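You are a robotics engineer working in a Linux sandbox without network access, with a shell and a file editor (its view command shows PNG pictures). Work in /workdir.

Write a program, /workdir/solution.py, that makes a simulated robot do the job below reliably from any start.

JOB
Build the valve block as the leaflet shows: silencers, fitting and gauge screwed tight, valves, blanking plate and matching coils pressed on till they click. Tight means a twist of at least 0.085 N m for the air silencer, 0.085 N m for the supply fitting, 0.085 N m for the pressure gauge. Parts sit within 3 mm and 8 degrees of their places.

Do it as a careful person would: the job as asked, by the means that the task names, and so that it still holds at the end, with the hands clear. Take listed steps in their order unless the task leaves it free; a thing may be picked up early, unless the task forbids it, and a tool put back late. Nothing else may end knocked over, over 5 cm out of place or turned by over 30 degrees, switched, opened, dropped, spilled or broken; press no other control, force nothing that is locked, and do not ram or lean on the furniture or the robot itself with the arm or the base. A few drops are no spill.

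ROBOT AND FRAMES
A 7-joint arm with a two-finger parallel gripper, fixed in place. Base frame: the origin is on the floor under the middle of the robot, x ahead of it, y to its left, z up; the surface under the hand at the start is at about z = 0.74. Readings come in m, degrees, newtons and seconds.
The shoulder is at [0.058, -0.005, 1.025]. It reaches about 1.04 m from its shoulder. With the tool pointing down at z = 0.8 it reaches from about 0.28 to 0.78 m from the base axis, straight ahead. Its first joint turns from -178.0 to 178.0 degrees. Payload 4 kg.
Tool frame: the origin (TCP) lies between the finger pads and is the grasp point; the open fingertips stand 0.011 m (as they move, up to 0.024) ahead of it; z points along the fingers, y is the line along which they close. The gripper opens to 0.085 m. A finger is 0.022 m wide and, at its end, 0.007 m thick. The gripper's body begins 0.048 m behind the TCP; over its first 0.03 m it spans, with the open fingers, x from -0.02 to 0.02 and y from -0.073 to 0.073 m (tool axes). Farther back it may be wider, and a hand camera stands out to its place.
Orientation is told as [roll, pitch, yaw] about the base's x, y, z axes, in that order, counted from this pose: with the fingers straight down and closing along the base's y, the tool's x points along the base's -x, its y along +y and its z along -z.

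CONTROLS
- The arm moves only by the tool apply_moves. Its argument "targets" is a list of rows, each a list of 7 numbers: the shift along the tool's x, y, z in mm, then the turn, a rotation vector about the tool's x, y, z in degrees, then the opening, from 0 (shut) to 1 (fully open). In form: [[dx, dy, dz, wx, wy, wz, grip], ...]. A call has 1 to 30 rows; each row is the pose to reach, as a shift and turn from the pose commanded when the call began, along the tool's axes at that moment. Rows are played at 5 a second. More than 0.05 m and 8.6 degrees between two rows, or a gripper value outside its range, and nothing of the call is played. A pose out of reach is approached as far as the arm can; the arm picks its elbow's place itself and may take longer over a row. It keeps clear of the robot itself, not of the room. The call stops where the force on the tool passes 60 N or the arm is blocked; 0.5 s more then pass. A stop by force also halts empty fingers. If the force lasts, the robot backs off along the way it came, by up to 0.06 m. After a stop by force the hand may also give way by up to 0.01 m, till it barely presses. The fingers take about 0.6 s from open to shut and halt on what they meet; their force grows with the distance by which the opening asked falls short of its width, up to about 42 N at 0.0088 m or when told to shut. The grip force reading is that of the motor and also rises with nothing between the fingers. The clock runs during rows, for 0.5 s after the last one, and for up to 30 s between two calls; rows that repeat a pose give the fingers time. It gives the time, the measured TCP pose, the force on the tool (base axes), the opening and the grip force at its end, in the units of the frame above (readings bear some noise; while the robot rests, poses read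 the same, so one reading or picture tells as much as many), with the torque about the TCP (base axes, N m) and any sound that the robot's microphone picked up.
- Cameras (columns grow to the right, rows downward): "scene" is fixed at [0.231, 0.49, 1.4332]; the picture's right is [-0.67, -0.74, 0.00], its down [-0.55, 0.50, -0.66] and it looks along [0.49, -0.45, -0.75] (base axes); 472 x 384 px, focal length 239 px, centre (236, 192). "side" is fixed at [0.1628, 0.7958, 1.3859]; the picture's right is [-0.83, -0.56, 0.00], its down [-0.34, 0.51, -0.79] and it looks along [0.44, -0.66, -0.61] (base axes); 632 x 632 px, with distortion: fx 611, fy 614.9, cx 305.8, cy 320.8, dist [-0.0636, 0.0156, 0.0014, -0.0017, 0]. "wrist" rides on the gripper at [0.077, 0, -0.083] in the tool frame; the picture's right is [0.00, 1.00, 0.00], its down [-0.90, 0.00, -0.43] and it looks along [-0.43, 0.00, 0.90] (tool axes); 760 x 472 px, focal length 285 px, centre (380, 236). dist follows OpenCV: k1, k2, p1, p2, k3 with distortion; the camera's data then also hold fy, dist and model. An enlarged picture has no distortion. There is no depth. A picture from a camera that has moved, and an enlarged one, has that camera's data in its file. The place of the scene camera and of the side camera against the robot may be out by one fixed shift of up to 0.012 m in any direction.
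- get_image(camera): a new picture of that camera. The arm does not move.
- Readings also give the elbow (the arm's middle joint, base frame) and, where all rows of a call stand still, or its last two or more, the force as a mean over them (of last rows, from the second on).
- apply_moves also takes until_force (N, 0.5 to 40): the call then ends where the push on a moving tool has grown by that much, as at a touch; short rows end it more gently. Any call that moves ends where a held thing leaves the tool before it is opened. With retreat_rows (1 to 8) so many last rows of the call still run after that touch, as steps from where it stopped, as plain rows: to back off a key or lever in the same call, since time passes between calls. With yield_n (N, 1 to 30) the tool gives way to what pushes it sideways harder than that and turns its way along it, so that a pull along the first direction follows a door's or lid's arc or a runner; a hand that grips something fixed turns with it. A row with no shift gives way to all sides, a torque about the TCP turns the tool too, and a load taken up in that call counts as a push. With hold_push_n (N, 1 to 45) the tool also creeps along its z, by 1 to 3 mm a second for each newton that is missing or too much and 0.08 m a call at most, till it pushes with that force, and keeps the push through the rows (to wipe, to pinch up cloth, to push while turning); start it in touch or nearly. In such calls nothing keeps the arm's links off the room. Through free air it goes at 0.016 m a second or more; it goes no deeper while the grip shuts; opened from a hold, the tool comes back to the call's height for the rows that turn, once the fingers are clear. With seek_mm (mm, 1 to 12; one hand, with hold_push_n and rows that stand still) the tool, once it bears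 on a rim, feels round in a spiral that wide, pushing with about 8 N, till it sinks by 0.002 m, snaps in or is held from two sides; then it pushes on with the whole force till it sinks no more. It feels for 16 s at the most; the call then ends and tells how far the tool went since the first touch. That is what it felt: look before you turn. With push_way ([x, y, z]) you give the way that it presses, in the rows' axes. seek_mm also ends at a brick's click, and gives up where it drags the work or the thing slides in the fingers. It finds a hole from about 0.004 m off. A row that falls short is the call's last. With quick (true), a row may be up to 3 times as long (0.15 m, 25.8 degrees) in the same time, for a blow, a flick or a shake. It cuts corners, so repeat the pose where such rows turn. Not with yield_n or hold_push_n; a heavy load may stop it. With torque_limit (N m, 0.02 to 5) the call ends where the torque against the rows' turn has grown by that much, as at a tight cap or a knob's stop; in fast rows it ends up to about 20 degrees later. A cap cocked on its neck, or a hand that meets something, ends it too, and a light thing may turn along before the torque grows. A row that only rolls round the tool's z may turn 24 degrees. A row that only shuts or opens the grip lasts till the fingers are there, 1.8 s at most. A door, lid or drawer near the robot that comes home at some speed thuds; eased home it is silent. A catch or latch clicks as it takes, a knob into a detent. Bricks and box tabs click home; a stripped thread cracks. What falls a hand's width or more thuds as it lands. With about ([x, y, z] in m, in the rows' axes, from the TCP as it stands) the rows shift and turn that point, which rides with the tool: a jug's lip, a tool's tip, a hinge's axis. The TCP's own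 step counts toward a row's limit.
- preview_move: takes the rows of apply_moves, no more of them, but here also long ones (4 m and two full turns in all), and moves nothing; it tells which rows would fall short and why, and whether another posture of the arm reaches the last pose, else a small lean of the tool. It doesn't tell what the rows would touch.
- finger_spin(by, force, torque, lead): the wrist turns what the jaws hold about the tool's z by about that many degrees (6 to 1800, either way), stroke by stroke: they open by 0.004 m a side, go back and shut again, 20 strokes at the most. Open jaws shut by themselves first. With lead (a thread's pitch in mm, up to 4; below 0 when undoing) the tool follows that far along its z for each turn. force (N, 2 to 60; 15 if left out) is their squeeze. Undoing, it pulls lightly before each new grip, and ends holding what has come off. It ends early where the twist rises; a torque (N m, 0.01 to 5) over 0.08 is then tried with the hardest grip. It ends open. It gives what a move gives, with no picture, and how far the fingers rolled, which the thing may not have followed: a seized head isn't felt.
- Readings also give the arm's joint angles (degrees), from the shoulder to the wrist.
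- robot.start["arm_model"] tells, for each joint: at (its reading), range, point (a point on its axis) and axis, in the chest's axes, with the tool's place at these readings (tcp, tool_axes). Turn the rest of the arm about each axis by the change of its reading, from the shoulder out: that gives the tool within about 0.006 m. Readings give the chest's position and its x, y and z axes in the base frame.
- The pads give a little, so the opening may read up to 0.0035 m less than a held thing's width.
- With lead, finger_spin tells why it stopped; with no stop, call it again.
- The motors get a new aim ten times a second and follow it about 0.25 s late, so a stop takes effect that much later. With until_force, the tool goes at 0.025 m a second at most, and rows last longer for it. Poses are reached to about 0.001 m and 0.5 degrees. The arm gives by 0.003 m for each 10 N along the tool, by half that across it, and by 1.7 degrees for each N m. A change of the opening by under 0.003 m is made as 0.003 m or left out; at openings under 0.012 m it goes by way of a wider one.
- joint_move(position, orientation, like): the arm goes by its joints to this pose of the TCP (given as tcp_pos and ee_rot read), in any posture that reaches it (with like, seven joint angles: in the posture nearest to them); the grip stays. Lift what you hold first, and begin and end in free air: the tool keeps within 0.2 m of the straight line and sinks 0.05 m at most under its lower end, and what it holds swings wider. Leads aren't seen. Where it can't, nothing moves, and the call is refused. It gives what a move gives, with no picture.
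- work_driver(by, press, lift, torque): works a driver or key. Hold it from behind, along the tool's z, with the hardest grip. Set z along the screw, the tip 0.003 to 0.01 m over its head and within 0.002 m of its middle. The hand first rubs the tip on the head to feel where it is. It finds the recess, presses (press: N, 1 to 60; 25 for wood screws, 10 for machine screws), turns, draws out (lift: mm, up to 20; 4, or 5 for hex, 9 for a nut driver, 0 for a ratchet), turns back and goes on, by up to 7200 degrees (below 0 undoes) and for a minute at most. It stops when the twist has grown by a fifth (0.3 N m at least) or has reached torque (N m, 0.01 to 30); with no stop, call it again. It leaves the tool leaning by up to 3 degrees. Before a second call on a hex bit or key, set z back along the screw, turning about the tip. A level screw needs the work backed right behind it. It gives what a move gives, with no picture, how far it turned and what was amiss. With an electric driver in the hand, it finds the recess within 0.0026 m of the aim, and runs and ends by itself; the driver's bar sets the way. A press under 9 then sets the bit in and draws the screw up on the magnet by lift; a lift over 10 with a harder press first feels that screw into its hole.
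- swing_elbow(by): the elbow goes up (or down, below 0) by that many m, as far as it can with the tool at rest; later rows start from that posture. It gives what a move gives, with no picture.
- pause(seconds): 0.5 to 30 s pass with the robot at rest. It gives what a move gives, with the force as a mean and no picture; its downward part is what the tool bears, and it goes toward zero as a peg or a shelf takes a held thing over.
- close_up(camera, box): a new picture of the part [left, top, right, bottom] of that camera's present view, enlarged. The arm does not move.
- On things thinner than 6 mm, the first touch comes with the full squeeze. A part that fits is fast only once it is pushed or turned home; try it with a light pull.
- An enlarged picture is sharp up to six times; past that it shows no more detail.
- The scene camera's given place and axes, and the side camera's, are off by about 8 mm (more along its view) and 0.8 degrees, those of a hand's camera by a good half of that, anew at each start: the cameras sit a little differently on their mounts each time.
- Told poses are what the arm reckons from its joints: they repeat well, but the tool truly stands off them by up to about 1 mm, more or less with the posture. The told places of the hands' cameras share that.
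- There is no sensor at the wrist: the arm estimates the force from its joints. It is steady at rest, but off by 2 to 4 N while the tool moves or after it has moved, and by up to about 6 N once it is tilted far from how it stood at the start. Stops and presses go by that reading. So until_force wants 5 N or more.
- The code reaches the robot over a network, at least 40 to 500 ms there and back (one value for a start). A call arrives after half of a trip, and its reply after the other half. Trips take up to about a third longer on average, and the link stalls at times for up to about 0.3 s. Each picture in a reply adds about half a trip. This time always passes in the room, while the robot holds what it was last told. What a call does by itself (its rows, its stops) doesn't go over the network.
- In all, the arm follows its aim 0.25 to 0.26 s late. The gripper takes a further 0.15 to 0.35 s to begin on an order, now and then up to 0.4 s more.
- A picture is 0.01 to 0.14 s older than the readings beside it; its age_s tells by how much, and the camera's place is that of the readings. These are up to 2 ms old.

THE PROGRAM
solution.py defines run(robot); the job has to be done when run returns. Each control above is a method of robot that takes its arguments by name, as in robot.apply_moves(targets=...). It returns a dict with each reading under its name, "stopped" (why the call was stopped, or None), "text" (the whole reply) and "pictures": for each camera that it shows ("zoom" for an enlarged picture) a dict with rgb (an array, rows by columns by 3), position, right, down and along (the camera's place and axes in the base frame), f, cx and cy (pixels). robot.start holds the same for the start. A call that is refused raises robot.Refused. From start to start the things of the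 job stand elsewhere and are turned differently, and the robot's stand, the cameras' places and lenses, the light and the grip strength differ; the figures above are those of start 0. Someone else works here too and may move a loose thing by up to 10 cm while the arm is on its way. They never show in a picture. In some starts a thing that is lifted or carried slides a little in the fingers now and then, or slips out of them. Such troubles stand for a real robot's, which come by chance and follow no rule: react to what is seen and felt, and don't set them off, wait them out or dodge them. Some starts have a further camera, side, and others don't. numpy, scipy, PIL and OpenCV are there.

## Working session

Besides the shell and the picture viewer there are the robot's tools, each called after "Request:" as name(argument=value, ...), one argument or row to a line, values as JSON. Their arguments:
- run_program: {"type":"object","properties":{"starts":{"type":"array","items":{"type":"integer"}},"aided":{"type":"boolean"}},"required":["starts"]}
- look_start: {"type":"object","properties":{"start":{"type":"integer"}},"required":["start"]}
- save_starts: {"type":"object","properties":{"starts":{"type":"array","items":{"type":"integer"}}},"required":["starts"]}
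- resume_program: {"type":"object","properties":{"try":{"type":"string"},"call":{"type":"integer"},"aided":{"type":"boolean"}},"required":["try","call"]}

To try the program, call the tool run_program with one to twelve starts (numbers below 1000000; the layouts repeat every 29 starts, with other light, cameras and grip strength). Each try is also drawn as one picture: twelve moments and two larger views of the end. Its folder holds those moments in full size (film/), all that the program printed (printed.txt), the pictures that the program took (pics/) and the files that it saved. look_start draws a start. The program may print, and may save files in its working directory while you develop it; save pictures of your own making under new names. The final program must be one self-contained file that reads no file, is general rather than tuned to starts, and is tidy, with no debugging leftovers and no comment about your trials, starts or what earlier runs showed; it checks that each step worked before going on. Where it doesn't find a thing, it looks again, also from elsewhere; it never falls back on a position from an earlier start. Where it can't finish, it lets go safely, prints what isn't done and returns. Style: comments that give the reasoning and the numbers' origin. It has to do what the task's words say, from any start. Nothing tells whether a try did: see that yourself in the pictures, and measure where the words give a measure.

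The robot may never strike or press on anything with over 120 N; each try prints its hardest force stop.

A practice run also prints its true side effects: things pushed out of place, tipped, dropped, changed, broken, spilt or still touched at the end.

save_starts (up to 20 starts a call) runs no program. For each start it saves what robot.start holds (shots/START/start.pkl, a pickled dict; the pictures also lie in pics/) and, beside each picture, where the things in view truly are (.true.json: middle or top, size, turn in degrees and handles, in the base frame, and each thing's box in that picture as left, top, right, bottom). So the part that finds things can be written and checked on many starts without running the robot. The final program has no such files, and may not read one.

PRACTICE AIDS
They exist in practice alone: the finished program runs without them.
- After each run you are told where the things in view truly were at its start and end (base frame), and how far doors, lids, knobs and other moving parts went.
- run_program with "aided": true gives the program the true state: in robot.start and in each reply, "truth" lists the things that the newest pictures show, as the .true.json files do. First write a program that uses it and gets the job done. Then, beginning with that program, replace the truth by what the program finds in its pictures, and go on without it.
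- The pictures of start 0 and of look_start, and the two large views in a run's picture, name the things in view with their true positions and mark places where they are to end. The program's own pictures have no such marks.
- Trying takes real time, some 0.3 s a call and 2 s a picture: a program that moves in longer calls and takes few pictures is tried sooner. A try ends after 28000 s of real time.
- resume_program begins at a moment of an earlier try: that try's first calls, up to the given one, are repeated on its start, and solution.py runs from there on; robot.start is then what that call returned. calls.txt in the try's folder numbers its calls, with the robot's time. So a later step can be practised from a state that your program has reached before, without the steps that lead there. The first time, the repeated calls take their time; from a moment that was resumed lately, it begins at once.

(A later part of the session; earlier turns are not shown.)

```bash
cd /workdir && for s in 0 5 10 14 26; do echo "-- $s"; grep -E "^(== move|hold|block [fvmbry][a-z ]+ [01]|lowered|felt|pressed)" runs/013_start$s/log.txt | grep -v "block found" | awk '/^== move/{if(b ~ /felt/) print b; b=$0; next}{b=b"\n   "$0}END{if(b ~ /felt/) print b}' | sed -E 's/ +/ /g; s/cost [0-9.]+//' | cut -c1-110; done | head -120
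```

```text
-- 0
-- 5
== move fitting -> fitting holder  lean 52 w 20 [0.1996 0.5963 0.7469]
 hold fitting 0.89 0.85 0.62 [ 3.4 -0.1 0. ] [ 1.5 -0.1 1.6] [-0. -4.9 0. ]
 block fitting holder 1.0 0.86 [-0.2 -0. -0. -0. -0. -0.1]
 lowered fitting fitting holder 9.3
 felt 7.4 [ 3.9 -2.7]
 hold fitting SLID 0.69 0.79 0.56 [-0.6 0.3 0. ] [-1.8 0.1 1.1] [-0. -5.4 0. ]
 block fitting holder 1.0 0.87 [-0.8 0.6 0. 0. -0. -0.1]
 lowered fitting fitting holder 9.6
 felt 7.5 [ 4.9 -2.5]
 hold fitting SLID 0.7 0.85 0.56 [-1.5 1.8 -0. ] [-3.9 0.1 3.1] [ 0. -8.3 -0. ]
 block fitting holder 1.0 0.85 [-0.9 0.7 0. 0. -0. -0.2]
 lowered fitting fitting holder 9.3
 felt 8.2 [-1. 3.7]
 hold fitting SLID 0.88 0.94 0.51 [-2.5 -0.4 -0. ] [-4.5 -0. 2.1] [-0. -5.8 0. ]
 block fitting holder 0.98 0.59 [-0.1 0.2 -0. -0. 0. -0.1]
 lowered fitting fitting holder 8.3
 felt 1.0 [1.2 0.3]
== move red valve -> manifold  lean 0 w 76 [0.4275 0.4795 0.7633]
 hold red valve 0.88 0.95 0.74 [ 1.1 0.7 -0. ] [ 0.8 -0.1 1.6] [-0. 2.6 0. ]
 block manifold 0.97 0.41 [-0.5 0.6 0. -0. -0. 0. ]
 lowered red valve manifold 7.9
 pressed red valve 22 6.8 [-3.9 -7.4 21.9] False
 felt 7.5 [-1.3 -4.6]
 pressed red valve 22 4.1 [-3.4 -6.8 20.4] False
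 pressed red valve 32 0.0 [ -7. -10.6 30.3] True
== move yellow valve -> manifold  lean 0 w 76 [0.453 0.4467 0.764 ]
 hold yellow valve 0.96 0.92 0.74 [0.9 0.1 0. ] [ 1.3 -0.2 0.6] [-0. 2.3 0. ]
 block manifold 0.83 0.32 [-0.3 0.3 -0. 0. 0. 0.1]
 lowered yellow valve manifold 7.2
 pressed yellow valve 22 6.3 [-2.7 -5.7 20.2] False
 felt 6.6 [-1.3 -2.5]
 pressed yellow valve 22 1.0 [-1.4 -0.1 16.3] False
-- 10
== move gauge -> fitting holder  lean 60 w 40 [0.6635 0.2787 0.7469]
 hold gauge 0.97 0.96 0.95 [-0.8 0.3 -0. ] [-0.4 0.4 -1.7] [-0. -0.8 -0. ]
 block fitting holder 0.72 0.66 [-1.4 1.6 -0. -0. 0. 0.3]
 lowered gauge fitting holder 5.1
 felt -2.9 [ 5.9 -2.2]
== move gauge -> manifold  lean 0 w 40 [0.7594 0.1169 0.7641]
 hold gauge 1.0 1.0 0.8 [0.7 0.5 0. ] [0.3 0.5 1. ] [-0. 0.2 0. ]
 block manifold 0.97 0.37 [-0.3 0.2 0. -0. 0. -0. ]
 lowered gauge manifold 8.5
 felt 4.6 [0.6 0.9]
== move blue valve -> valve holder  lean 45 w 76 [ 0.7271 -0.1738 0.7471]
 hold blue valve SLID 0.82 0.97 0.97 [-0.9 -0.2 0. ] [-0.3 0.4 4.7] [-0. 4.8 0. ]
 block valve holder 0.97 0.74 [ 1.2 3.5 0. -0. -0. 0.2]
 lowered blue valve valve holder 7.2
 felt -0.6 [-2. -1.7]
== move blue valve -> manifold  lean 0 w 76 [0.7368 0.0704 0.764 ]
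 hold blue valve 0.9 0.95 0.86 [-0.1 0.2 0. ] [-0.7 0.6 1.3] [0. 0.7 0. ]
 block manifold 0.88 0.44 [ 0.4 -0.3 0. -0. 0. 0.1]
 lowered blue valve manifold 8.5
 pressed blue valve 22 6.9 [-6.7 -0.5 20.8] False
 felt 6.4 [-2.1 0.5]
 pressed blue valve 22 0.3 [-5.5 -0.8 20.7] True
== move yellow valve -> valve holder  lean 45 w 76 [ 0.7272 -0.1278 0.7471]
 hold yellow valve SLID 0.72 0.95 0.96 [-0.1 1.7 -0. ] [ 2.8 -0.1 -0.7] [-0. 3.8 0. ]
 block valve holder 0.96 0.54 [-0.8 4.1 0. -0. 0. 0.8]
 lowered yellow valve valve holder 5.8
 felt -1.7 [-1.6 -5.2]
-- 14
== move fitting -> fitting holder  lean 60 w 20 [0.5736 0.2906 0.7467]
 hold fitting SLID 0.97 0.98 0.53 [0.8 0.6 0. ] [-0.9 0.1 -0.9] [ 0. -3.9 0. ]
 block fitting holder 1.0 0.07 [-0.6 -1.4 -0. -0. -0. 0. ]
 lowered fitting fitting holder 11.6
 felt 10.4 [-5. 8.4]
 hold fitting 0.95 0.96 0.54 [1.3 0.1 0. ] [1. 0.2 1.8] [-0. 1.5 -0. ]
 block fitting holder 1.0 0.09 [-0.8 -0.6 -0. -0. -0. 0.1]
 lowered fitting fitting holder 10.8
 felt 5.9 [-3.2 -4.1]
 hold fitting 0.89 0.89 0.56 [0.8 0.3 0. ] [ 0.1 0.3 -0.4] [ 0. -1.7 0. ]
 block fitting holder 0.83 0.13 [-0.7 1.6 0. 0. -0. 0.1]
 lowered fitting fitting holder 8.1
 felt 2.6 [ 0.8 -3. ]
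== move fitting -> fitting holder  lean 45 w 20 [0.5136 0.2306 0.7467]
 hold fitting SLID 0.52 0.98 0.7 [ 1.1 -0.8 0. ] [ 4.1 -0.7 5.9] [ 0. -1.6 -0. ]
 block fitting holder 0.42 0.88 [-2.6 1. -0. 0. 0. 0. ]
 hold fitting 0.94 0.92 0.75 [-0. 0.1 -0. ] [ 1. -0.2 -1.3] [ 0. 1. -0.]
 block fitting holder 0.74 0.87 [-3.2 0.3 -0. -0. 0. 0. ]
 lowered fitting fitting holder 7.0
 felt -1.5 [ 3.9 -3.1]
== move gauge -> manifold  lean 0 w 40 [0.6122 0.0803 0.7639]
 hold gauge 0.98 0.99 0.93 [-0.1 0.4 0. ] [-1.8 0.3 0.7] [ 0. -1.7 -0. ]
 block manifold 0.98 0.2 [-0.6 -0.6 -0. -0. -0. -0.1]
 lowered gauge manifold 8.0
 felt 3.8 [-6.4 -3.9]
-- 26
== move red valve -> valve holder  lean 45 w 76 [ 0.628 -0.0768 0.7471]
 hold red valve SLID 0.91 0.98 0.97 [-0.4 0.5 -0. ] [0.6 0.5 2. ] [ 0. 3. -0.]
 block valve holder 1.0 0.28 [ 0.3 -1.2 -0. -0. 0. 0. ]
 lowered red valve valve holder 6.0
 felt -1.3 [-2.3 5.7]
== move yellow valve -> manifold  lean 0 w 76 [0.6384 0.0518 0.7639]
 hold yellow valve 0.97 0.97 0.74 [0.2 0.5 0. ] [0.1 0.3 0.8] [-0. 1.8 0. ]
 block manifold 0.86 0.31 [-0.8 1. -0. 0. -0. 0. ]
 lowered yellow valve manifold 7.3
 pressed yellow valve 22 6.5 [-6.1 -1.2 20.2] False
 felt 7.2 [-3.2 -0.3]
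 pressed yellow valve 22 0.3 [-5.1 -1.6 20.8] True
```

```bash
cd /workdir && ls && wc -l src/*.py
```

```text
base.py
build.py
cal008.pkl
cal14.npy
close008_0.pkl
close008_10.pkl
close008_12.pkl
close008_21.pkl
close008_3.pkl
close008_5.pkl
dev.py
ed.py
ex1.py
ex2.py
ex3.py
ex4.py
ex5.py
ex6.py
keep
kin.py
lg.sh
lg2.sh
lib.py
m1.py
m2.py
pics
runs
sheet.py
shots
show.py
solution.py
src
start0
t.py
t2.py
t3.py
t4.py
t5.py
t6.py
tab.py
v
world008_0.pkl
world008_10.pkl
world008_3.pkl
   341 src/10_geometry.py
   247 src/20_arm.py
   200 src/30_camera.py
   149 src/40_fit.py
   221 src/50_find.py
   193 src/60_scene.py
   262 src/70_plan.py
   216 src/80_hands.py
   144 src/90_job.py
  1973 total
```

```bash
cd /workdir && cat src/10_geometry.py src/20_arm.py
```

```text
import itertools
import math

import cv2
import numpy as np
from scipy.spatial import ConvexHull

MM = 0.001
DEG = math.pi / 180
X, Y, Z = np.eye(3)
BENCH_Z = 0.74          # the work surface, from the task


class Trouble(Exception):
    """A step did not work; the caller looks again and retries."""


class Refusal(Trouble):
    """The robot refused a call; nothing has moved."""


# ---------------------------------------------------------------- poses

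def turn(axis, angle):
    """Rotation matrix about a unit axis."""
    return cv2.Rodrigues(np.asarray(axis, float) * angle)[0]


def rotvec(R):
    return cv2.Rodrigues(np.ascontiguousarray(R))[0].ravel()


def pose(R=None, p=(0, 0, 0)):
    T = np.eye(4)
    if R is not None:
        T[:3, :3] = R
    T[:3, 3] = p
    return T


def flat_pose(x, y, z, yaw):
    return pose(turn(Z, yaw), (x, y, z))


def inverse(T):
    return pose(T[:3, :3].T, -T[:3, :3].T @ T[:3, 3])


def carry(T, points):
    return np.asarray(points) @ T[:3, :3].T + T[:3, 3]


def shifted(T, by):
    return pose(T[:3, :3], T[:3, 3] + by)


def unit(v):
    return v / (np.linalg.norm(v, axis=-1, keepdims=True) + 1e-12)


def angle_between(a, b):
    return math.acos(np.clip(unit(a) @ unit(b), -1, 1))


def nearest_rotation(M):
    u, _, v = np.linalg.svd(M)
    return u @ v


def gap(A, B):
    """Distance and angle between two poses."""
    return np.linalg.norm(A[:3, 3] - B[:3, 3]), np.linalg.norm(rotvec(A[:3, :3].T @ B[:3, :3]))


def same_roll(T, like):
    """T, turned about its own z to be as near to `like` as it can."""
    M = T[:3, :3].T @ like[:3, :3]
    return T @ flat_pose(0, 0, 0, math.atan2(M[1, 0] - M[0, 1], M[0, 0] + M[1, 1]))


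def blend(A, B, s):
    R = A[:3, :3] @ turn(rotvec(A[:3, :3].T @ B[:3, :3]), s)
    return pose(R, A[:3, 3] * (1 - s) + B[:3, 3] * s)


# ---------------------------------------------------------------- shapes

class Solid:
    """A convex piece of one paint, given by its corners in mm."""

    def __init__(self, paint, corners, rounding=0.0):
        self.paint, self.rounding = paint, rounding * MM
        self.hull = ConvexHull(np.asarray(corners, float) * MM)
        self.corners = self.hull.points[self.hull.vertices]
        self.planes = self.hull.equations[np.unique(self.hull.equations.round(5), axis=0, return_index=True)[1]]

    def distance(self, points):
        """Signed distance; it errs on the short side near edges."""
        return (points @ self.planes[:, :3].T + self.planes[:, 3]).max(1)

    def edges(self, step):
        """Points along the edges: rows of place, tangent and the normals of the two faces."""
        rows, normals = [], self.hull.equations[:, :3]
        for i, (face, others) in enumerate(zip(self.hull.simplices, self.hull.neighbors)):
            for k, j in enumerate(others):
                if j > i and normals[i] @ normals[j] < 0.9999:
                    a, b = self.hull.points[np.delete(face, k)]
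                    n = max(1, round(np.linalg.norm(b - a) / step))
                    rows += [np.r_[a + (b - a) * (m + 0.5) / n, unit(b - a), normals[i], normals[j]] for m in range(n)]
        return np.array(rows)

    def skin(self, step):
        """Points spread over the surface, corners included."""
        points = []
        for a, b, c in self.hull.points[self.hull.simplices]:
            n = math.ceil(2 * max(np.linalg.norm([b - a, c - a, c - b], axis=1)) / step)
            u, v = np.array([(i, j) for i in range(n + 1) for j in range(n + 1 - i)]).T / n
            points.append(a + np.outer(u, b - a) + np.outer(v, c - a))
        points = np.vstack(points)
        return np.vstack([self.corners, points[np.unique(np.round(points / step), axis=0, return_index=True)[1]]])

    def hides(self, eye, points):
        """Which points have this solid between them and the eye."""
        at_eye = self.planes[:, :3] @ eye + self.planes[:, 3]
        at_point = points @ self.planes[:, :3].T + self.planes[:, 3]
        cut = at_eye / (at_eye - at_point + 1e-12)
        enter = np.where(at_eye > at_point, cut, 0).max(1)
        leave = np.where(at_eye > at_point, 1, cut).min(1)
        return np.maximum(enter, 0) < np.minimum(leave, 1)


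def box(paint, xs, ys, zs, rounding=0.0):
    return Solid(paint, list(itertools.product(xs, ys, zs)), rounding)


def lathe(paint, profile, y=0.0, sides=24):
    """A turned piece from (z, radius) pairs; with six sides, a hexagon with flats toward +-y."""
    angles = np.arange(sides) * 2 * math.pi / sides
    return Solid(paint, [(r * math.cos(a), y + r * math.sin(a), z) for z, r in profile for a in angles])


def hexagon(paint, flats, z0, z1):
    return lathe(paint, [(z0, flats / 3 ** 0.5), (z1, flats / 3 ** 0.5)], sides=6)


class Shape:
    """A rigid thing: convex solids, and holes (x, y, z, radius in mm) that open upward."""

    def __init__(self, solids, holes=(), step=1.2 * MM):
        self.solids = solids
        self.holes = np.array(holes, float).reshape(-1, 4) * MM
        self.corners = np.vstack([s.corners for s in solids])
        self.middle = (self.corners.min(0) + self.corners.max(0)) / 2
        self.radius = np.linalg.norm(self.corners - self.middle, axis=1).max()
        rows = [s.edges(step) for s in solids]
        angles = np.arange(20) * math.pi / 10
        ring = np.c_[np.cos(angles), np.sin(angles), 0 * angles]
        for hole in self.holes:
            rows.append(np.hstack([hole[:3] + hole[3] * ring, np.cross(Z, ring), np.tile(Z, (len(ring), 2))]))
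        self.owner = np.concatenate([np.full(len(r), i) for i, r in enumerate(rows)])
        self.edges = np.vstack(rows)
        self.is_rim = self.owner >= len(solids)
        self.rounding = np.array([s.rounding for s in solids] + [0] * len(self.holes))[self.owner, None]
        self.skin = np.vstack([s.skin(4 * step) for s in solids])

    def distance(self, points):
        return np.min([s.distance(points) for s in self.solids], axis=0)


# Sizes in mm, measured on enlarged wrist pictures.  A part's origin is the middle of its lower
# end (thread tip, peg tips) and its z is up when it is fitted.  Threads and pegs are 8 mm long.
SHANK = 8 * MM


def thread(paint):
    return lathe(paint, [(0, 4.7), (1.5, 6.0), (8, 6.0)])


def pegs():
    return [lathe("gold", [(0, 3.3), (1.5, 4.5), (8, 4.5)], y) for y in (-20, 20)]


def valve_shape(colour):
    stem = lathe("chrome", [(38, 4.5), (64, 4.5), (65, 3.5)], 22)
    return Shape([box(colour, (-10, 10), (-38, 38), (8, 38), 1.2), stem] + pegs())


def coil_shape(colour):
    return Shape([lathe(colour, [(0, 12.5), (24, 12.5)]), lathe("plain", [(24, 9), (26, 9)])], [(0, 0, 26, 4.85)])


SHAPES = {
    "silencer": Shape([hexagon("gold", 17, 8, 20), lathe("gold", [(20, 8), (40, 7), (42, 5)]), thread("gold")]),
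    "fitting": Shape([hexagon("chrome", 18, 8, 24), lathe("chrome", [(24, 8.2), (32, 8.2)]),
                      lathe("black", [(32, 7.7), (36, 7.7)]), thread("chrome")]),
    "gauge": Shape([lathe("black", [(30, 17), (33, 20), (51, 20), (52, 19)], sides=32),
                    lathe("plain", [(52, 18), (52.2, 18)]), lathe("gold", [(8, 7.5), (30, 7.5)]), thread("gold")]),
    "plate": Shape([box("black", (-10, 10), (-38, 38), (8, 24), 1.2)] + pegs()),
    # The manifold's x runs from the silencers to the blanking plate, its y to the rear.
    "manifold": Shape([box("grey", (-130, 130), (-45, 45), (0, 32))],
                      [(x, y, 32, 6.5) for x, y in ((-110, -26), (-110, 26), (-60, -26), (-60, 24))]
                      + [(x, y, 32, 4.75) for x in (-13, 27, 67, 107) for y in (-20, 20)], 4 * MM),
    "fitting holder": Shape([box("white", (-52, 52), (-52, 52), (0, 15))],
                            [(x, y, 15, 7.15) for x in (-30, 30) for y in (-30, 30)], 4 * MM),
    "valve holder": Shape([box("white", (-92, 92), (-40, 40), (0, 15))],
                          [(x, y, 15, 5.4) for x in (-69, -23, 23, 69) for y in (-20, 20)], 4 * MM),
    "bench": Shape([box("beige", (-555, 555), (-250, 250), (-1, 0))], step=15 * MM),
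    # The leaflet leans back from its foot (y = 0); the wedge takes in its stand.
    "leaflet": Shape([Solid("white", [(x, y, z) for x in (-210, 210)
                                      for y, z in ((0, 0), (186, 265), (193, 265), (193, 0))])], step=8 * MM),
}
BLOCKS = ("manifold", "fitting holder", "valve holder")
PAINT = {"blue": "blue", "red": "red", "yellow": "gold"}       # yellow and brass look alike in shade
for _colour, _paint in PAINT.items():
    SHAPES[_colour + " valve"] = valve_shape(_paint)
    SHAPES[_colour + " coil"] = coil_shape(_paint)
THREADED = ("silencer", "fitting", "gauge")


def family(name):
    """The sort of a part, without its colour or number."""
    return World.kind(name).split()[-1]


# ---------------------------------------------------------------- the hand

OPEN = 85 * MM


def fingertip(width):
    """How far the fingertips stand ahead of the TCP.

    The fingers swing on 57.5 mm links; this gives the task's 11 mm when open and 24 mm when shut.
    """
    return (11 - 44 + math.sqrt(57.5 ** 2 - (width / MM / 2 - 5.7) ** 2)) * MM


def link(a, b, radius, half_width, side):
    """A bar of a finger's linkage between the (y, z) joints a and b."""
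    return Solid("black", [(x, side * (y + radius * math.cos(t)), z + radius * math.sin(t))
                           for x in (-half_width, half_width) for y, z in (a, b) for t in np.arange(8) * math.pi / 4])


class Hand:
    """The gripper at one opening, in the tool frame (outline measured on side pictures, mm).

    For collisions it is a cloud of balls, whose radii hold the room to be kept round each piece.
    """
    cache = {}

    @classmethod
    def at(cls, width):
        key = int(round(np.clip(width, 0, OPEN) / MM))
        if key not in cls.cache:
            cls.cache[key] = cls(key)
        return cls.cache[key]

    def __init__(self, width):
        y, tip = width / 2, fingertip(width * MM) / MM
        knee = (y + 25.5, tip - 49)
        crank = (62 + 4 * math.sin(width / 85 * math.pi), -64 - 24 * width / 85)
        self.pads, self.links = [], []
        for side in (-1, 1):
            self.pads += [box("black", (-11, 11), (side * y, side * (y + 7)), (tip - 37.5, tip)),
                          box("black", (-8, 8), (side * (y + 7), side * (y + 13.5)), (tip - 37.5, tip - 6.5))]
            self.links += [link((y + 7.5, tip - 44.5), knee, 6.5, 13.5, side), link(knee, crank, 7, 14, side),
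                           link((y + 7.5, tip - 44.5), (13, -77.5), 6, 19.5, side)]
        self.links.append(box("black", (-19, 19), (-20, 20), (-100, -49)))
        camera = Solid("black", [(x, y, z) for y in (-14, 14) for x, z in ((85, -84), (98, -107), (78, -116), (65, -94))])
        bulk = [camera, box("black", (-53, -30), (-20, 20), (-122, -84)), box("white", (35, 77), (-47, 47), (-167, -138))]
        clouds = [(np.vstack([s.skin(8 * MM) for s in self.pads] + [s.edges(2.5 * MM)[:, :3] for s in self.pads]), 0),
                  (np.vstack([s.skin(8 * MM) for s in self.links]), 2 * MM),
                  (np.vstack([s.skin(14 * MM) for s in bulk]), 5 * MM),
                  (np.outer(np.arange(-115, -300, -18), Z) * MM, 47 * MM)]
        self.points = np.vstack([c for c, _ in clouds])
        self.radii = np.concatenate([np.full(len(c), r) for c, r in clouds])


# ---------------------------------------------------------------- the world

class World:
    """What is known to stand on the bench: name -> pose, with the shape that goes by the name."""

    def __init__(self):
        self.poses = {}
        self.fitted = []        # the parts that are fast on the manifold
        self.bench = None       # pose of the middle of the bench top, x along it, y to the rear
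        self.fences = []        # (solid, pose) of things beyond the bench

    @staticmethod
    def kind(name):
        return name.rstrip(" 12")

    def shape(self, name):
        return SHAPES[self.kind(name)]

    def middle(self, name):
        return carry(self.poses[name], self.shape(name).middle)

    def move_block(self, name, T):
        """Give a thing a new pose; the manifold and what is fitted to it move as one."""
        change, assembly = T @ inverse(self.poses[name]), ["manifold"] + self.fitted
        for other in assembly if name in assembly else [name]:
            self.poses[other] = change @ self.poses[other]

    def on_bench(self, points, border=0.0):
        local = carry(inverse(self.bench), points)
        return (np.abs(local[..., :2]) < SHAPES["bench"].corners.max(0)[:2] - border).all(-1)

    def room(self, points, radii=0.0, ignore=(), enough=0.03, floor=True):
        """The smallest gap between a cloud of balls and anything known, up to `enough`."""
        radii = np.broadcast_to(radii, len(points))
        least = min(enough, (points[:, 2] - radii).min() - BENCH_Z) if floor else enough
        for name, T in self.poses.items():
            if name not in ignore:
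                shape = self.shape(name)
                off = points - carry(T, shape.middle)
                near = np.einsum("ij,ij->i", off, off) < (shape.radius + radii + max(least, 0)) ** 2
                if near.any():
                    least = min(least, (shape.distance(carry(inverse(T), points[near])) - radii[near]).min())
        for solid, T in self.fences:
            least = min(least, (solid.distance(carry(inverse(T), points)) - radii).min())
        return least

    def hand_room(self, T, width, ignore=(), enough=0.03, floor=True):
        hand = Hand.at(width)
        return self.room(carry(T, hand.points), hand.radii, ignore, enough, floor)

    def hidden(self, eye, points, ignore=()):
        """Which points cannot be seen from the eye."""
        hidden = np.zeros(len(points), bool)
        centre = points.mean(0)
        spread = np.linalg.norm(points - centre, axis=1).max()
        for name, T in self.poses.items():
            shape = self.shape(name)
            off_line = np.linalg.norm(np.cross(unit(centre - eye), carry(T, shape.middle) - eye))
            if name not in ignore and off_line < shape.radius + spread:
                back = inverse(T)
                for solid in shape.solids:
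                    hidden |= solid.hides(carry(back, eye), carry(back, points))
        return hidden


# ---------------------------------------------------------------- the arm

TOOL_DOWN = np.diag([-1.0, 1.0, -1.0])      # the tool's axes at roll = pitch = yaw = 0
MAST = np.array([-0.06, 0.165])             # the post on the robot's own stand, as the wrist pictures show it


def from_rpy(rpy):
    roll, pitch, yaw = np.radians(rpy)
    return turn(Z, yaw) @ turn(Y, pitch) @ turn(X, roll) @ TOOL_DOWN


def to_rpy(R):
    M = R @ TOOL_DOWN.T
    return [math.degrees(a) for a in (math.atan2(M[2, 1], M[2, 2]), -math.asin(np.clip(M[2, 0], -1, 1)),
                                      math.atan2(M[1, 0], M[0, 0]))]


class Kinematics:
    """Forward and inverse kinematics from the robot's own arm model."""

    MARGIN = 7 * DEG        # kept from each joint's end, so that straight moves from a posture stay possible

    def __init__(self, start):
        model = start["arm_model"]
        chest = pose(np.array(start["chest axes"]).T, start["chest position"])
        self.q0 = np.radians(model["at"])
        self.low, self.high = (np.radians(model["range"]) + [self.MARGIN, -self.MARGIN]).T
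        self.low[3] -= 5 * DEG      # the farthest holes need the elbow almost straight
        self.points = carry(chest, model["point"])
        self.axes = unit(np.array(model["axis"]) @ chest[:3, :3].T)
        self.tool = chest @ pose(nearest_rotation(np.array(model["tool_axes"]).T), model["tcp"])
        upright, joints, _ = self.forward(np.zeros(7))
        self.shoulder = np.r_[joints[0, :2], joints[1, 2]]
        self.upper, self.fore, self.hand = np.diff([joints[1, 2], joints[3, 2], joints[5, 2], upright[2, 3]])
        self.upright = upright[:3, :3]

    def forward(self, q):
        """The tool's pose, and a point and the axis of each joint."""
        R, shift, points, axes = np.eye(3), np.zeros(3), np.empty((7, 3)), np.empty((7, 3))
        for i in range(7):
            points[i], axes[i] = R @ self.points[i] + shift, R @ self.axes[i]
            R = R @ turn(self.axes[i], q[i] - self.q0[i])
            shift = points[i] - R @ self.points[i]
        return pose(R, shift) @ self.tool, points, axes

    def follow(self, T, q):
        """The posture for T that is reached from q by small steps, or None."""
        for _ in range(25):
            now, points, axes = self.forward(q)
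            error = np.r_[T[:3, 3] - now[:3, 3], 0.3 * rotvec(T[:3, :3] @ now[:3, :3].T)]
            if np.abs(error).max() < 0.2 * MM:
                return q
            J = np.vstack([np.cross(axes, now[:3, 3] - points).T, 0.3 * axes.T])
            step = J.T @ np.linalg.solve(J @ J.T + 1e-4 * np.eye(6), error)
            q = np.clip(q + step * min(1, 0.4 / np.abs(step).max()), self.low, self.high)
        return None

    def reach(self, T, q):
        """(pose, posture) for T near q, or None; at the ends of the arm's reach the tool leans a little."""
        axis = unit(np.cross(T[:3, 3] - self.shoulder, Z))
        for lean in (0, 1.5, 3, -3, 5, 8, -8, 13, 20):
            leaning = pose(turn(axis, lean * DEG) @ T[:3, :3], T[:3, 3])
            found = self.follow(leaning, q)
            if found is not None:
                return leaning, found
        return None

    def postures(self, T, near):
        """Rough postures for T with their costs, best first.

        The arm is treated as ball joint, hinge, ball joint (true to about 1 cm), and the elbow is
        swung round the line from shoulder to wrist.  Elbow-up postures with a bent wrist, far from
        the joints' ends and near the posture `near`, cost least.
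        """
        reach = T[:3, 3] - self.hand * T[:3, 2] - self.shoulder
        d = np.linalg.norm(reach)
        cos_bend = (d * d - self.upper ** 2 - self.fore ** 2) / (2 * self.upper * self.fore)
        if not math.cos(self.high[3]) < cos_bend < math.cos(self.low[3]):
            return []
        bend, along = math.acos(cos_bend), reach / d
        rise = math.atan2(self.fore * math.sin(bend), self.upper + self.fore * cos_bend)
        up, heading, found = unit(Z - along * along[2]), math.atan2(reach[1], reach[0]), []
        for swing in np.arange(-60, 61, 15) * DEG:
            upper = along * math.cos(rise) + turn(along, swing) @ up * math.sin(rise)
            q1, q2 = math.atan2(upper[1], upper[0]), math.acos(upper[2])
            if math.cos(q1 - heading) < 0:
                q1, q2 = q1 - math.copysign(math.pi, q1), -q2
            elbow, post = self.upper * upper[:2], MAST - self.shoulder[:2]
            if np.linalg.norm(post - elbow * np.clip(post @ elbow / (elbow @ elbow + 1e-9), 0, 1)) < 0.115:
                continue
            R = turn(Z, q1) @ turn(Y, q2)
            fore = R.T @ (reach - self.upper * upper)
            q3 = math.atan2(-fore[1], fore[0])
            W = (R @ turn(Z, -q3) @ turn(Y, bend)).T @ T[:3, :3] @ self.upright.T
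            for s in (1, -1):
                q = np.array([q1, q2, q3, bend, -math.atan2(s * W[1, 2], s * W[0, 2]),
                              s * math.acos(np.clip(W[2, 2], -1, 1)), -math.atan2(s * W[2, 1], -s * W[2, 0])])
                slack = np.minimum(q - self.low, self.high - q)
                if slack.min() > 0:
                    cost = (swing ** 2 + 0.12 * np.abs(q - near).sum() + 4 * np.maximum(0, 0.3 - slack).sum()
                            + 4 * max(0, 0.4 - abs(q[5])) + 0.15 * q[4] ** 2)
                    found.append((cost, q))
        return sorted(found, key=lambda f: f[0])


class Arm:
    """Moves the robot and keeps track of the commanded pose and of what the hand holds."""

    def __init__(self, robot, world):
        self.robot, self.world = robot, world
        self.kin = Kinematics(robot.start)
        self.opening = OPEN         # as commanded
        self.held = None            # name of the part in the fingers
        self.hold = None            # its pose in the tool frame
        self.held_width = 0.0
        self.clicked = False        # whether a click was heard since the last grip
        self.read(robot.start)
        self.T = self.measured

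    def read(self, reply):
        self.reply = reply
        self.measured = pose(from_rpy(reply["ee_rot"]), reply["tcp_pos"])
        self.q = np.radians(reply["joint angles"])
        self.width = reply["gripper_width"]
        self.force = np.array(reply["force"])

    def ask(self, control, **arguments):
        """One call of the robot.  Any reply may tell of a click."""
        try:
            reply = getattr(self.robot, control)(**arguments)
        except self.robot.Refused as refusal:
            log("REFUSED", control, {k: np.round(v, 2).tolist() for k, v in arguments.items() if k in ("position", "like")}, refusal)  # DEV
            raise Refusal(f"{control} was refused: {refusal}") from None
        self.clicked |= any(line.startswith("heard") and ("snap" in line or "click" in line) for line in reply["text"].split("\n"))
        return reply

    def call(self, control, goal=None, **arguments):
        """A call that moves the arm.  Tells whether it got to `goal`; after a stop it stays where it is."""
        reply = self.ask(control, **arguments)
        self.read(reply)
        cut_short = goal is None or reply["stopped"] or "out of reach" in reply["text"]
        self.T = self.measured if cut_short else goal
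        log_call(control, arguments, reply, goal)  # DEV
        if self.held and self.width < self.held_width - 8 * MM:
            name, self.held = self.held, None
            self.world.poses[name] = flat_pose(*self.measured[:2, 3], BENCH_Z, 0)       # where to start looking
            raise Trouble(f"the {name} slipped out of the fingers")
        return not cut_short and gap(goal, self.measured)[0] < 5 * MM

    def swing(self, T, q):
        """Go by the joints to the pose T in the posture q."""
        return self.call("joint_move", T, position=T[:3, 3].tolist(), orientation=to_rpy(T[:3, :3]), like=np.degrees(q).tolist())

    def relax(self):
        """Stop pushing: a steady push leaves the commanded pose centimetres ahead of the tool."""
        self.swing(self.measured, self.q)

    def line(self, T=None, opening=None, speed=0.12, rest=0, **options):
        """Move straight to T; `rest` rows stand still at the end.  Tells whether it got there."""
        T = self.T if T is None else T
        self.opening = self.opening if opening is None else min(opening, OPEN)
        move = inverse(self.T) @ T
        move = np.r_[move[:3, 3] / MM, rotvec(move[:3, :3]) / DEG]
        rows = math.ceil(max(np.linalg.norm(move[:3]) * MM / (0.2 * speed), np.linalg.norm(move[3:]) / 7, 1))
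        if rows + rest > 30:
            return (self.line(blend(self.T, T, 0.5), speed=speed, **options)
                    and self.line(T, speed=speed, rest=rest, **options))
        targets = [[*(move * min(1, k / rows)).tolist(), self.opening / OPEN] for k in range(1, rows + rest + 1)]
        return self.call("apply_moves", T, targets=targets, **options)

    def grip(self, opening):
        self.line(opening=opening, rest=3)

    # -- planning

    def room(self, q, ignore=(), enough=0.03):
        """The gap between the world and the hand, the forearm and the held part in posture q."""
        T, joints, _ = self.kin.forward(q)
        hand = Hand.at(self.width)
        points = [carry(T, hand.points), np.linspace(joints[3], joints[5], 8)]
        radii = [hand.radii, np.full(8, 55 * MM)]
        if self.held:
            points.append(carry(T @ self.hold, self.world.shape(self.held).skin))
            radii.append(np.zeros(len(points[-1])))
        return self.world.room(np.vstack(points), np.concatenate(radii), ignore, enough)

    def posture(self, T, then=(), near=None):
        """(cost, joints) for T, from which the poses `then` can be reached in a straight line."""
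        for cost, rough in self.kin.postures(T, self.q if near is None else near)[:4]:
            q = later = self.kin.follow(T, rough)
            for pose_after in then:
                later = None if later is None else self.kin.follow(pose_after, later)
            if later is not None:
                joints = self.kin.forward(q)[1]
                if self.world.room(np.linspace(joints[3], joints[5], 8), 55 * MM) > 0.01:
                    return cost, q
        return None

    def route(self, goal, pull, lift, room):
        """Postures from here to `goal` with `room` round the joint-space lines between them, or None.

        The tool keeps near a straight line, drawn toward the robot by `pull` and raised by `lift`.
        """
        a, b = (self.kin.forward(q)[0][:3, 3] for q in (self.q, goal))
        count = math.ceil(max(np.abs(goal - self.q).max() / (50 * DEG), np.linalg.norm(b - a) / 0.2, 2 if pull else 1))
        way = [self.q]
        for k in range(count + 1):
            s = k / count
            q, p = self.q * (1 - s) + goal * s, a * (1 - s) + b * s
            p = p + Z * max(0, min(a[2], b[2]) + lift - p[2])
            if 0 < k < count:
                p = p - unit(p * [1, 1, 0]) * min(pull, max(0, np.hypot(*p[:2]) - 0.45))
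            T = self.kin.forward(q)[0]
            if 0 < k < count or p[2] > T[2, 3] + 0.01:
                tries = (self.kin.follow(pose(T[:3, :3], p - unit(p * [1, 1, 0]) * back), q) for back in (0, 0.04, 0.1))
                way.append(next((found for found in tries if found is not None), q))
        way.append(goal)
        # Near an end that has less room itself, less will do.
        ends = [(min(0.7 * least, least) - MM, end) for least, end in ((self.room(self.q), a), (self.room(goal), b))]
        for q0, q1 in zip(way, way[1:]):
            for s in np.linspace(0, 1, 2 + int(np.abs(q1 - q0) @ [30, 30, 20, 20, 10, 10, 4]))[1:]:
                q = q0 + (q1 - q0) * s
                p = self.kin.forward(q)[0][:3, 3]
                if self.room(q) < min(room, *(least + 10 * room * np.linalg.norm(p - end) for least, end in ends)):
                    return None
        return way[1:]

    def travel(self, T, q):
        """Go to the pose T in the posture q through free air.

        Low ways come first, so that a part that slips falls a short way and onto the bench.
        """
        detours = ((0, 0), (0, 0.03), (0, 0.06), (0, 0.1), (0.1, 0.05), (0.1, 0.12), (0, 0.16), (0.2, 0.1), (0.2, 0.2),
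                   (0.1, 0.3), (0.3, 0.3))
        for room, (pull, lift) in itertools.product((0.02, 0.008), detours) if self.room(q) > -MM else ():
            way = self.route(q, pull, lift, room)
            try:
                for k, step in enumerate(way or ()):
                    if not self.swing(T if k == len(way) - 1 else self.kin.forward(step)[0], step):
                        raise Trouble("the arm was stopped on its way")
            except Refusal:
                continue
            if way:
                return
        raise Trouble("there is no free way for the arm")
```

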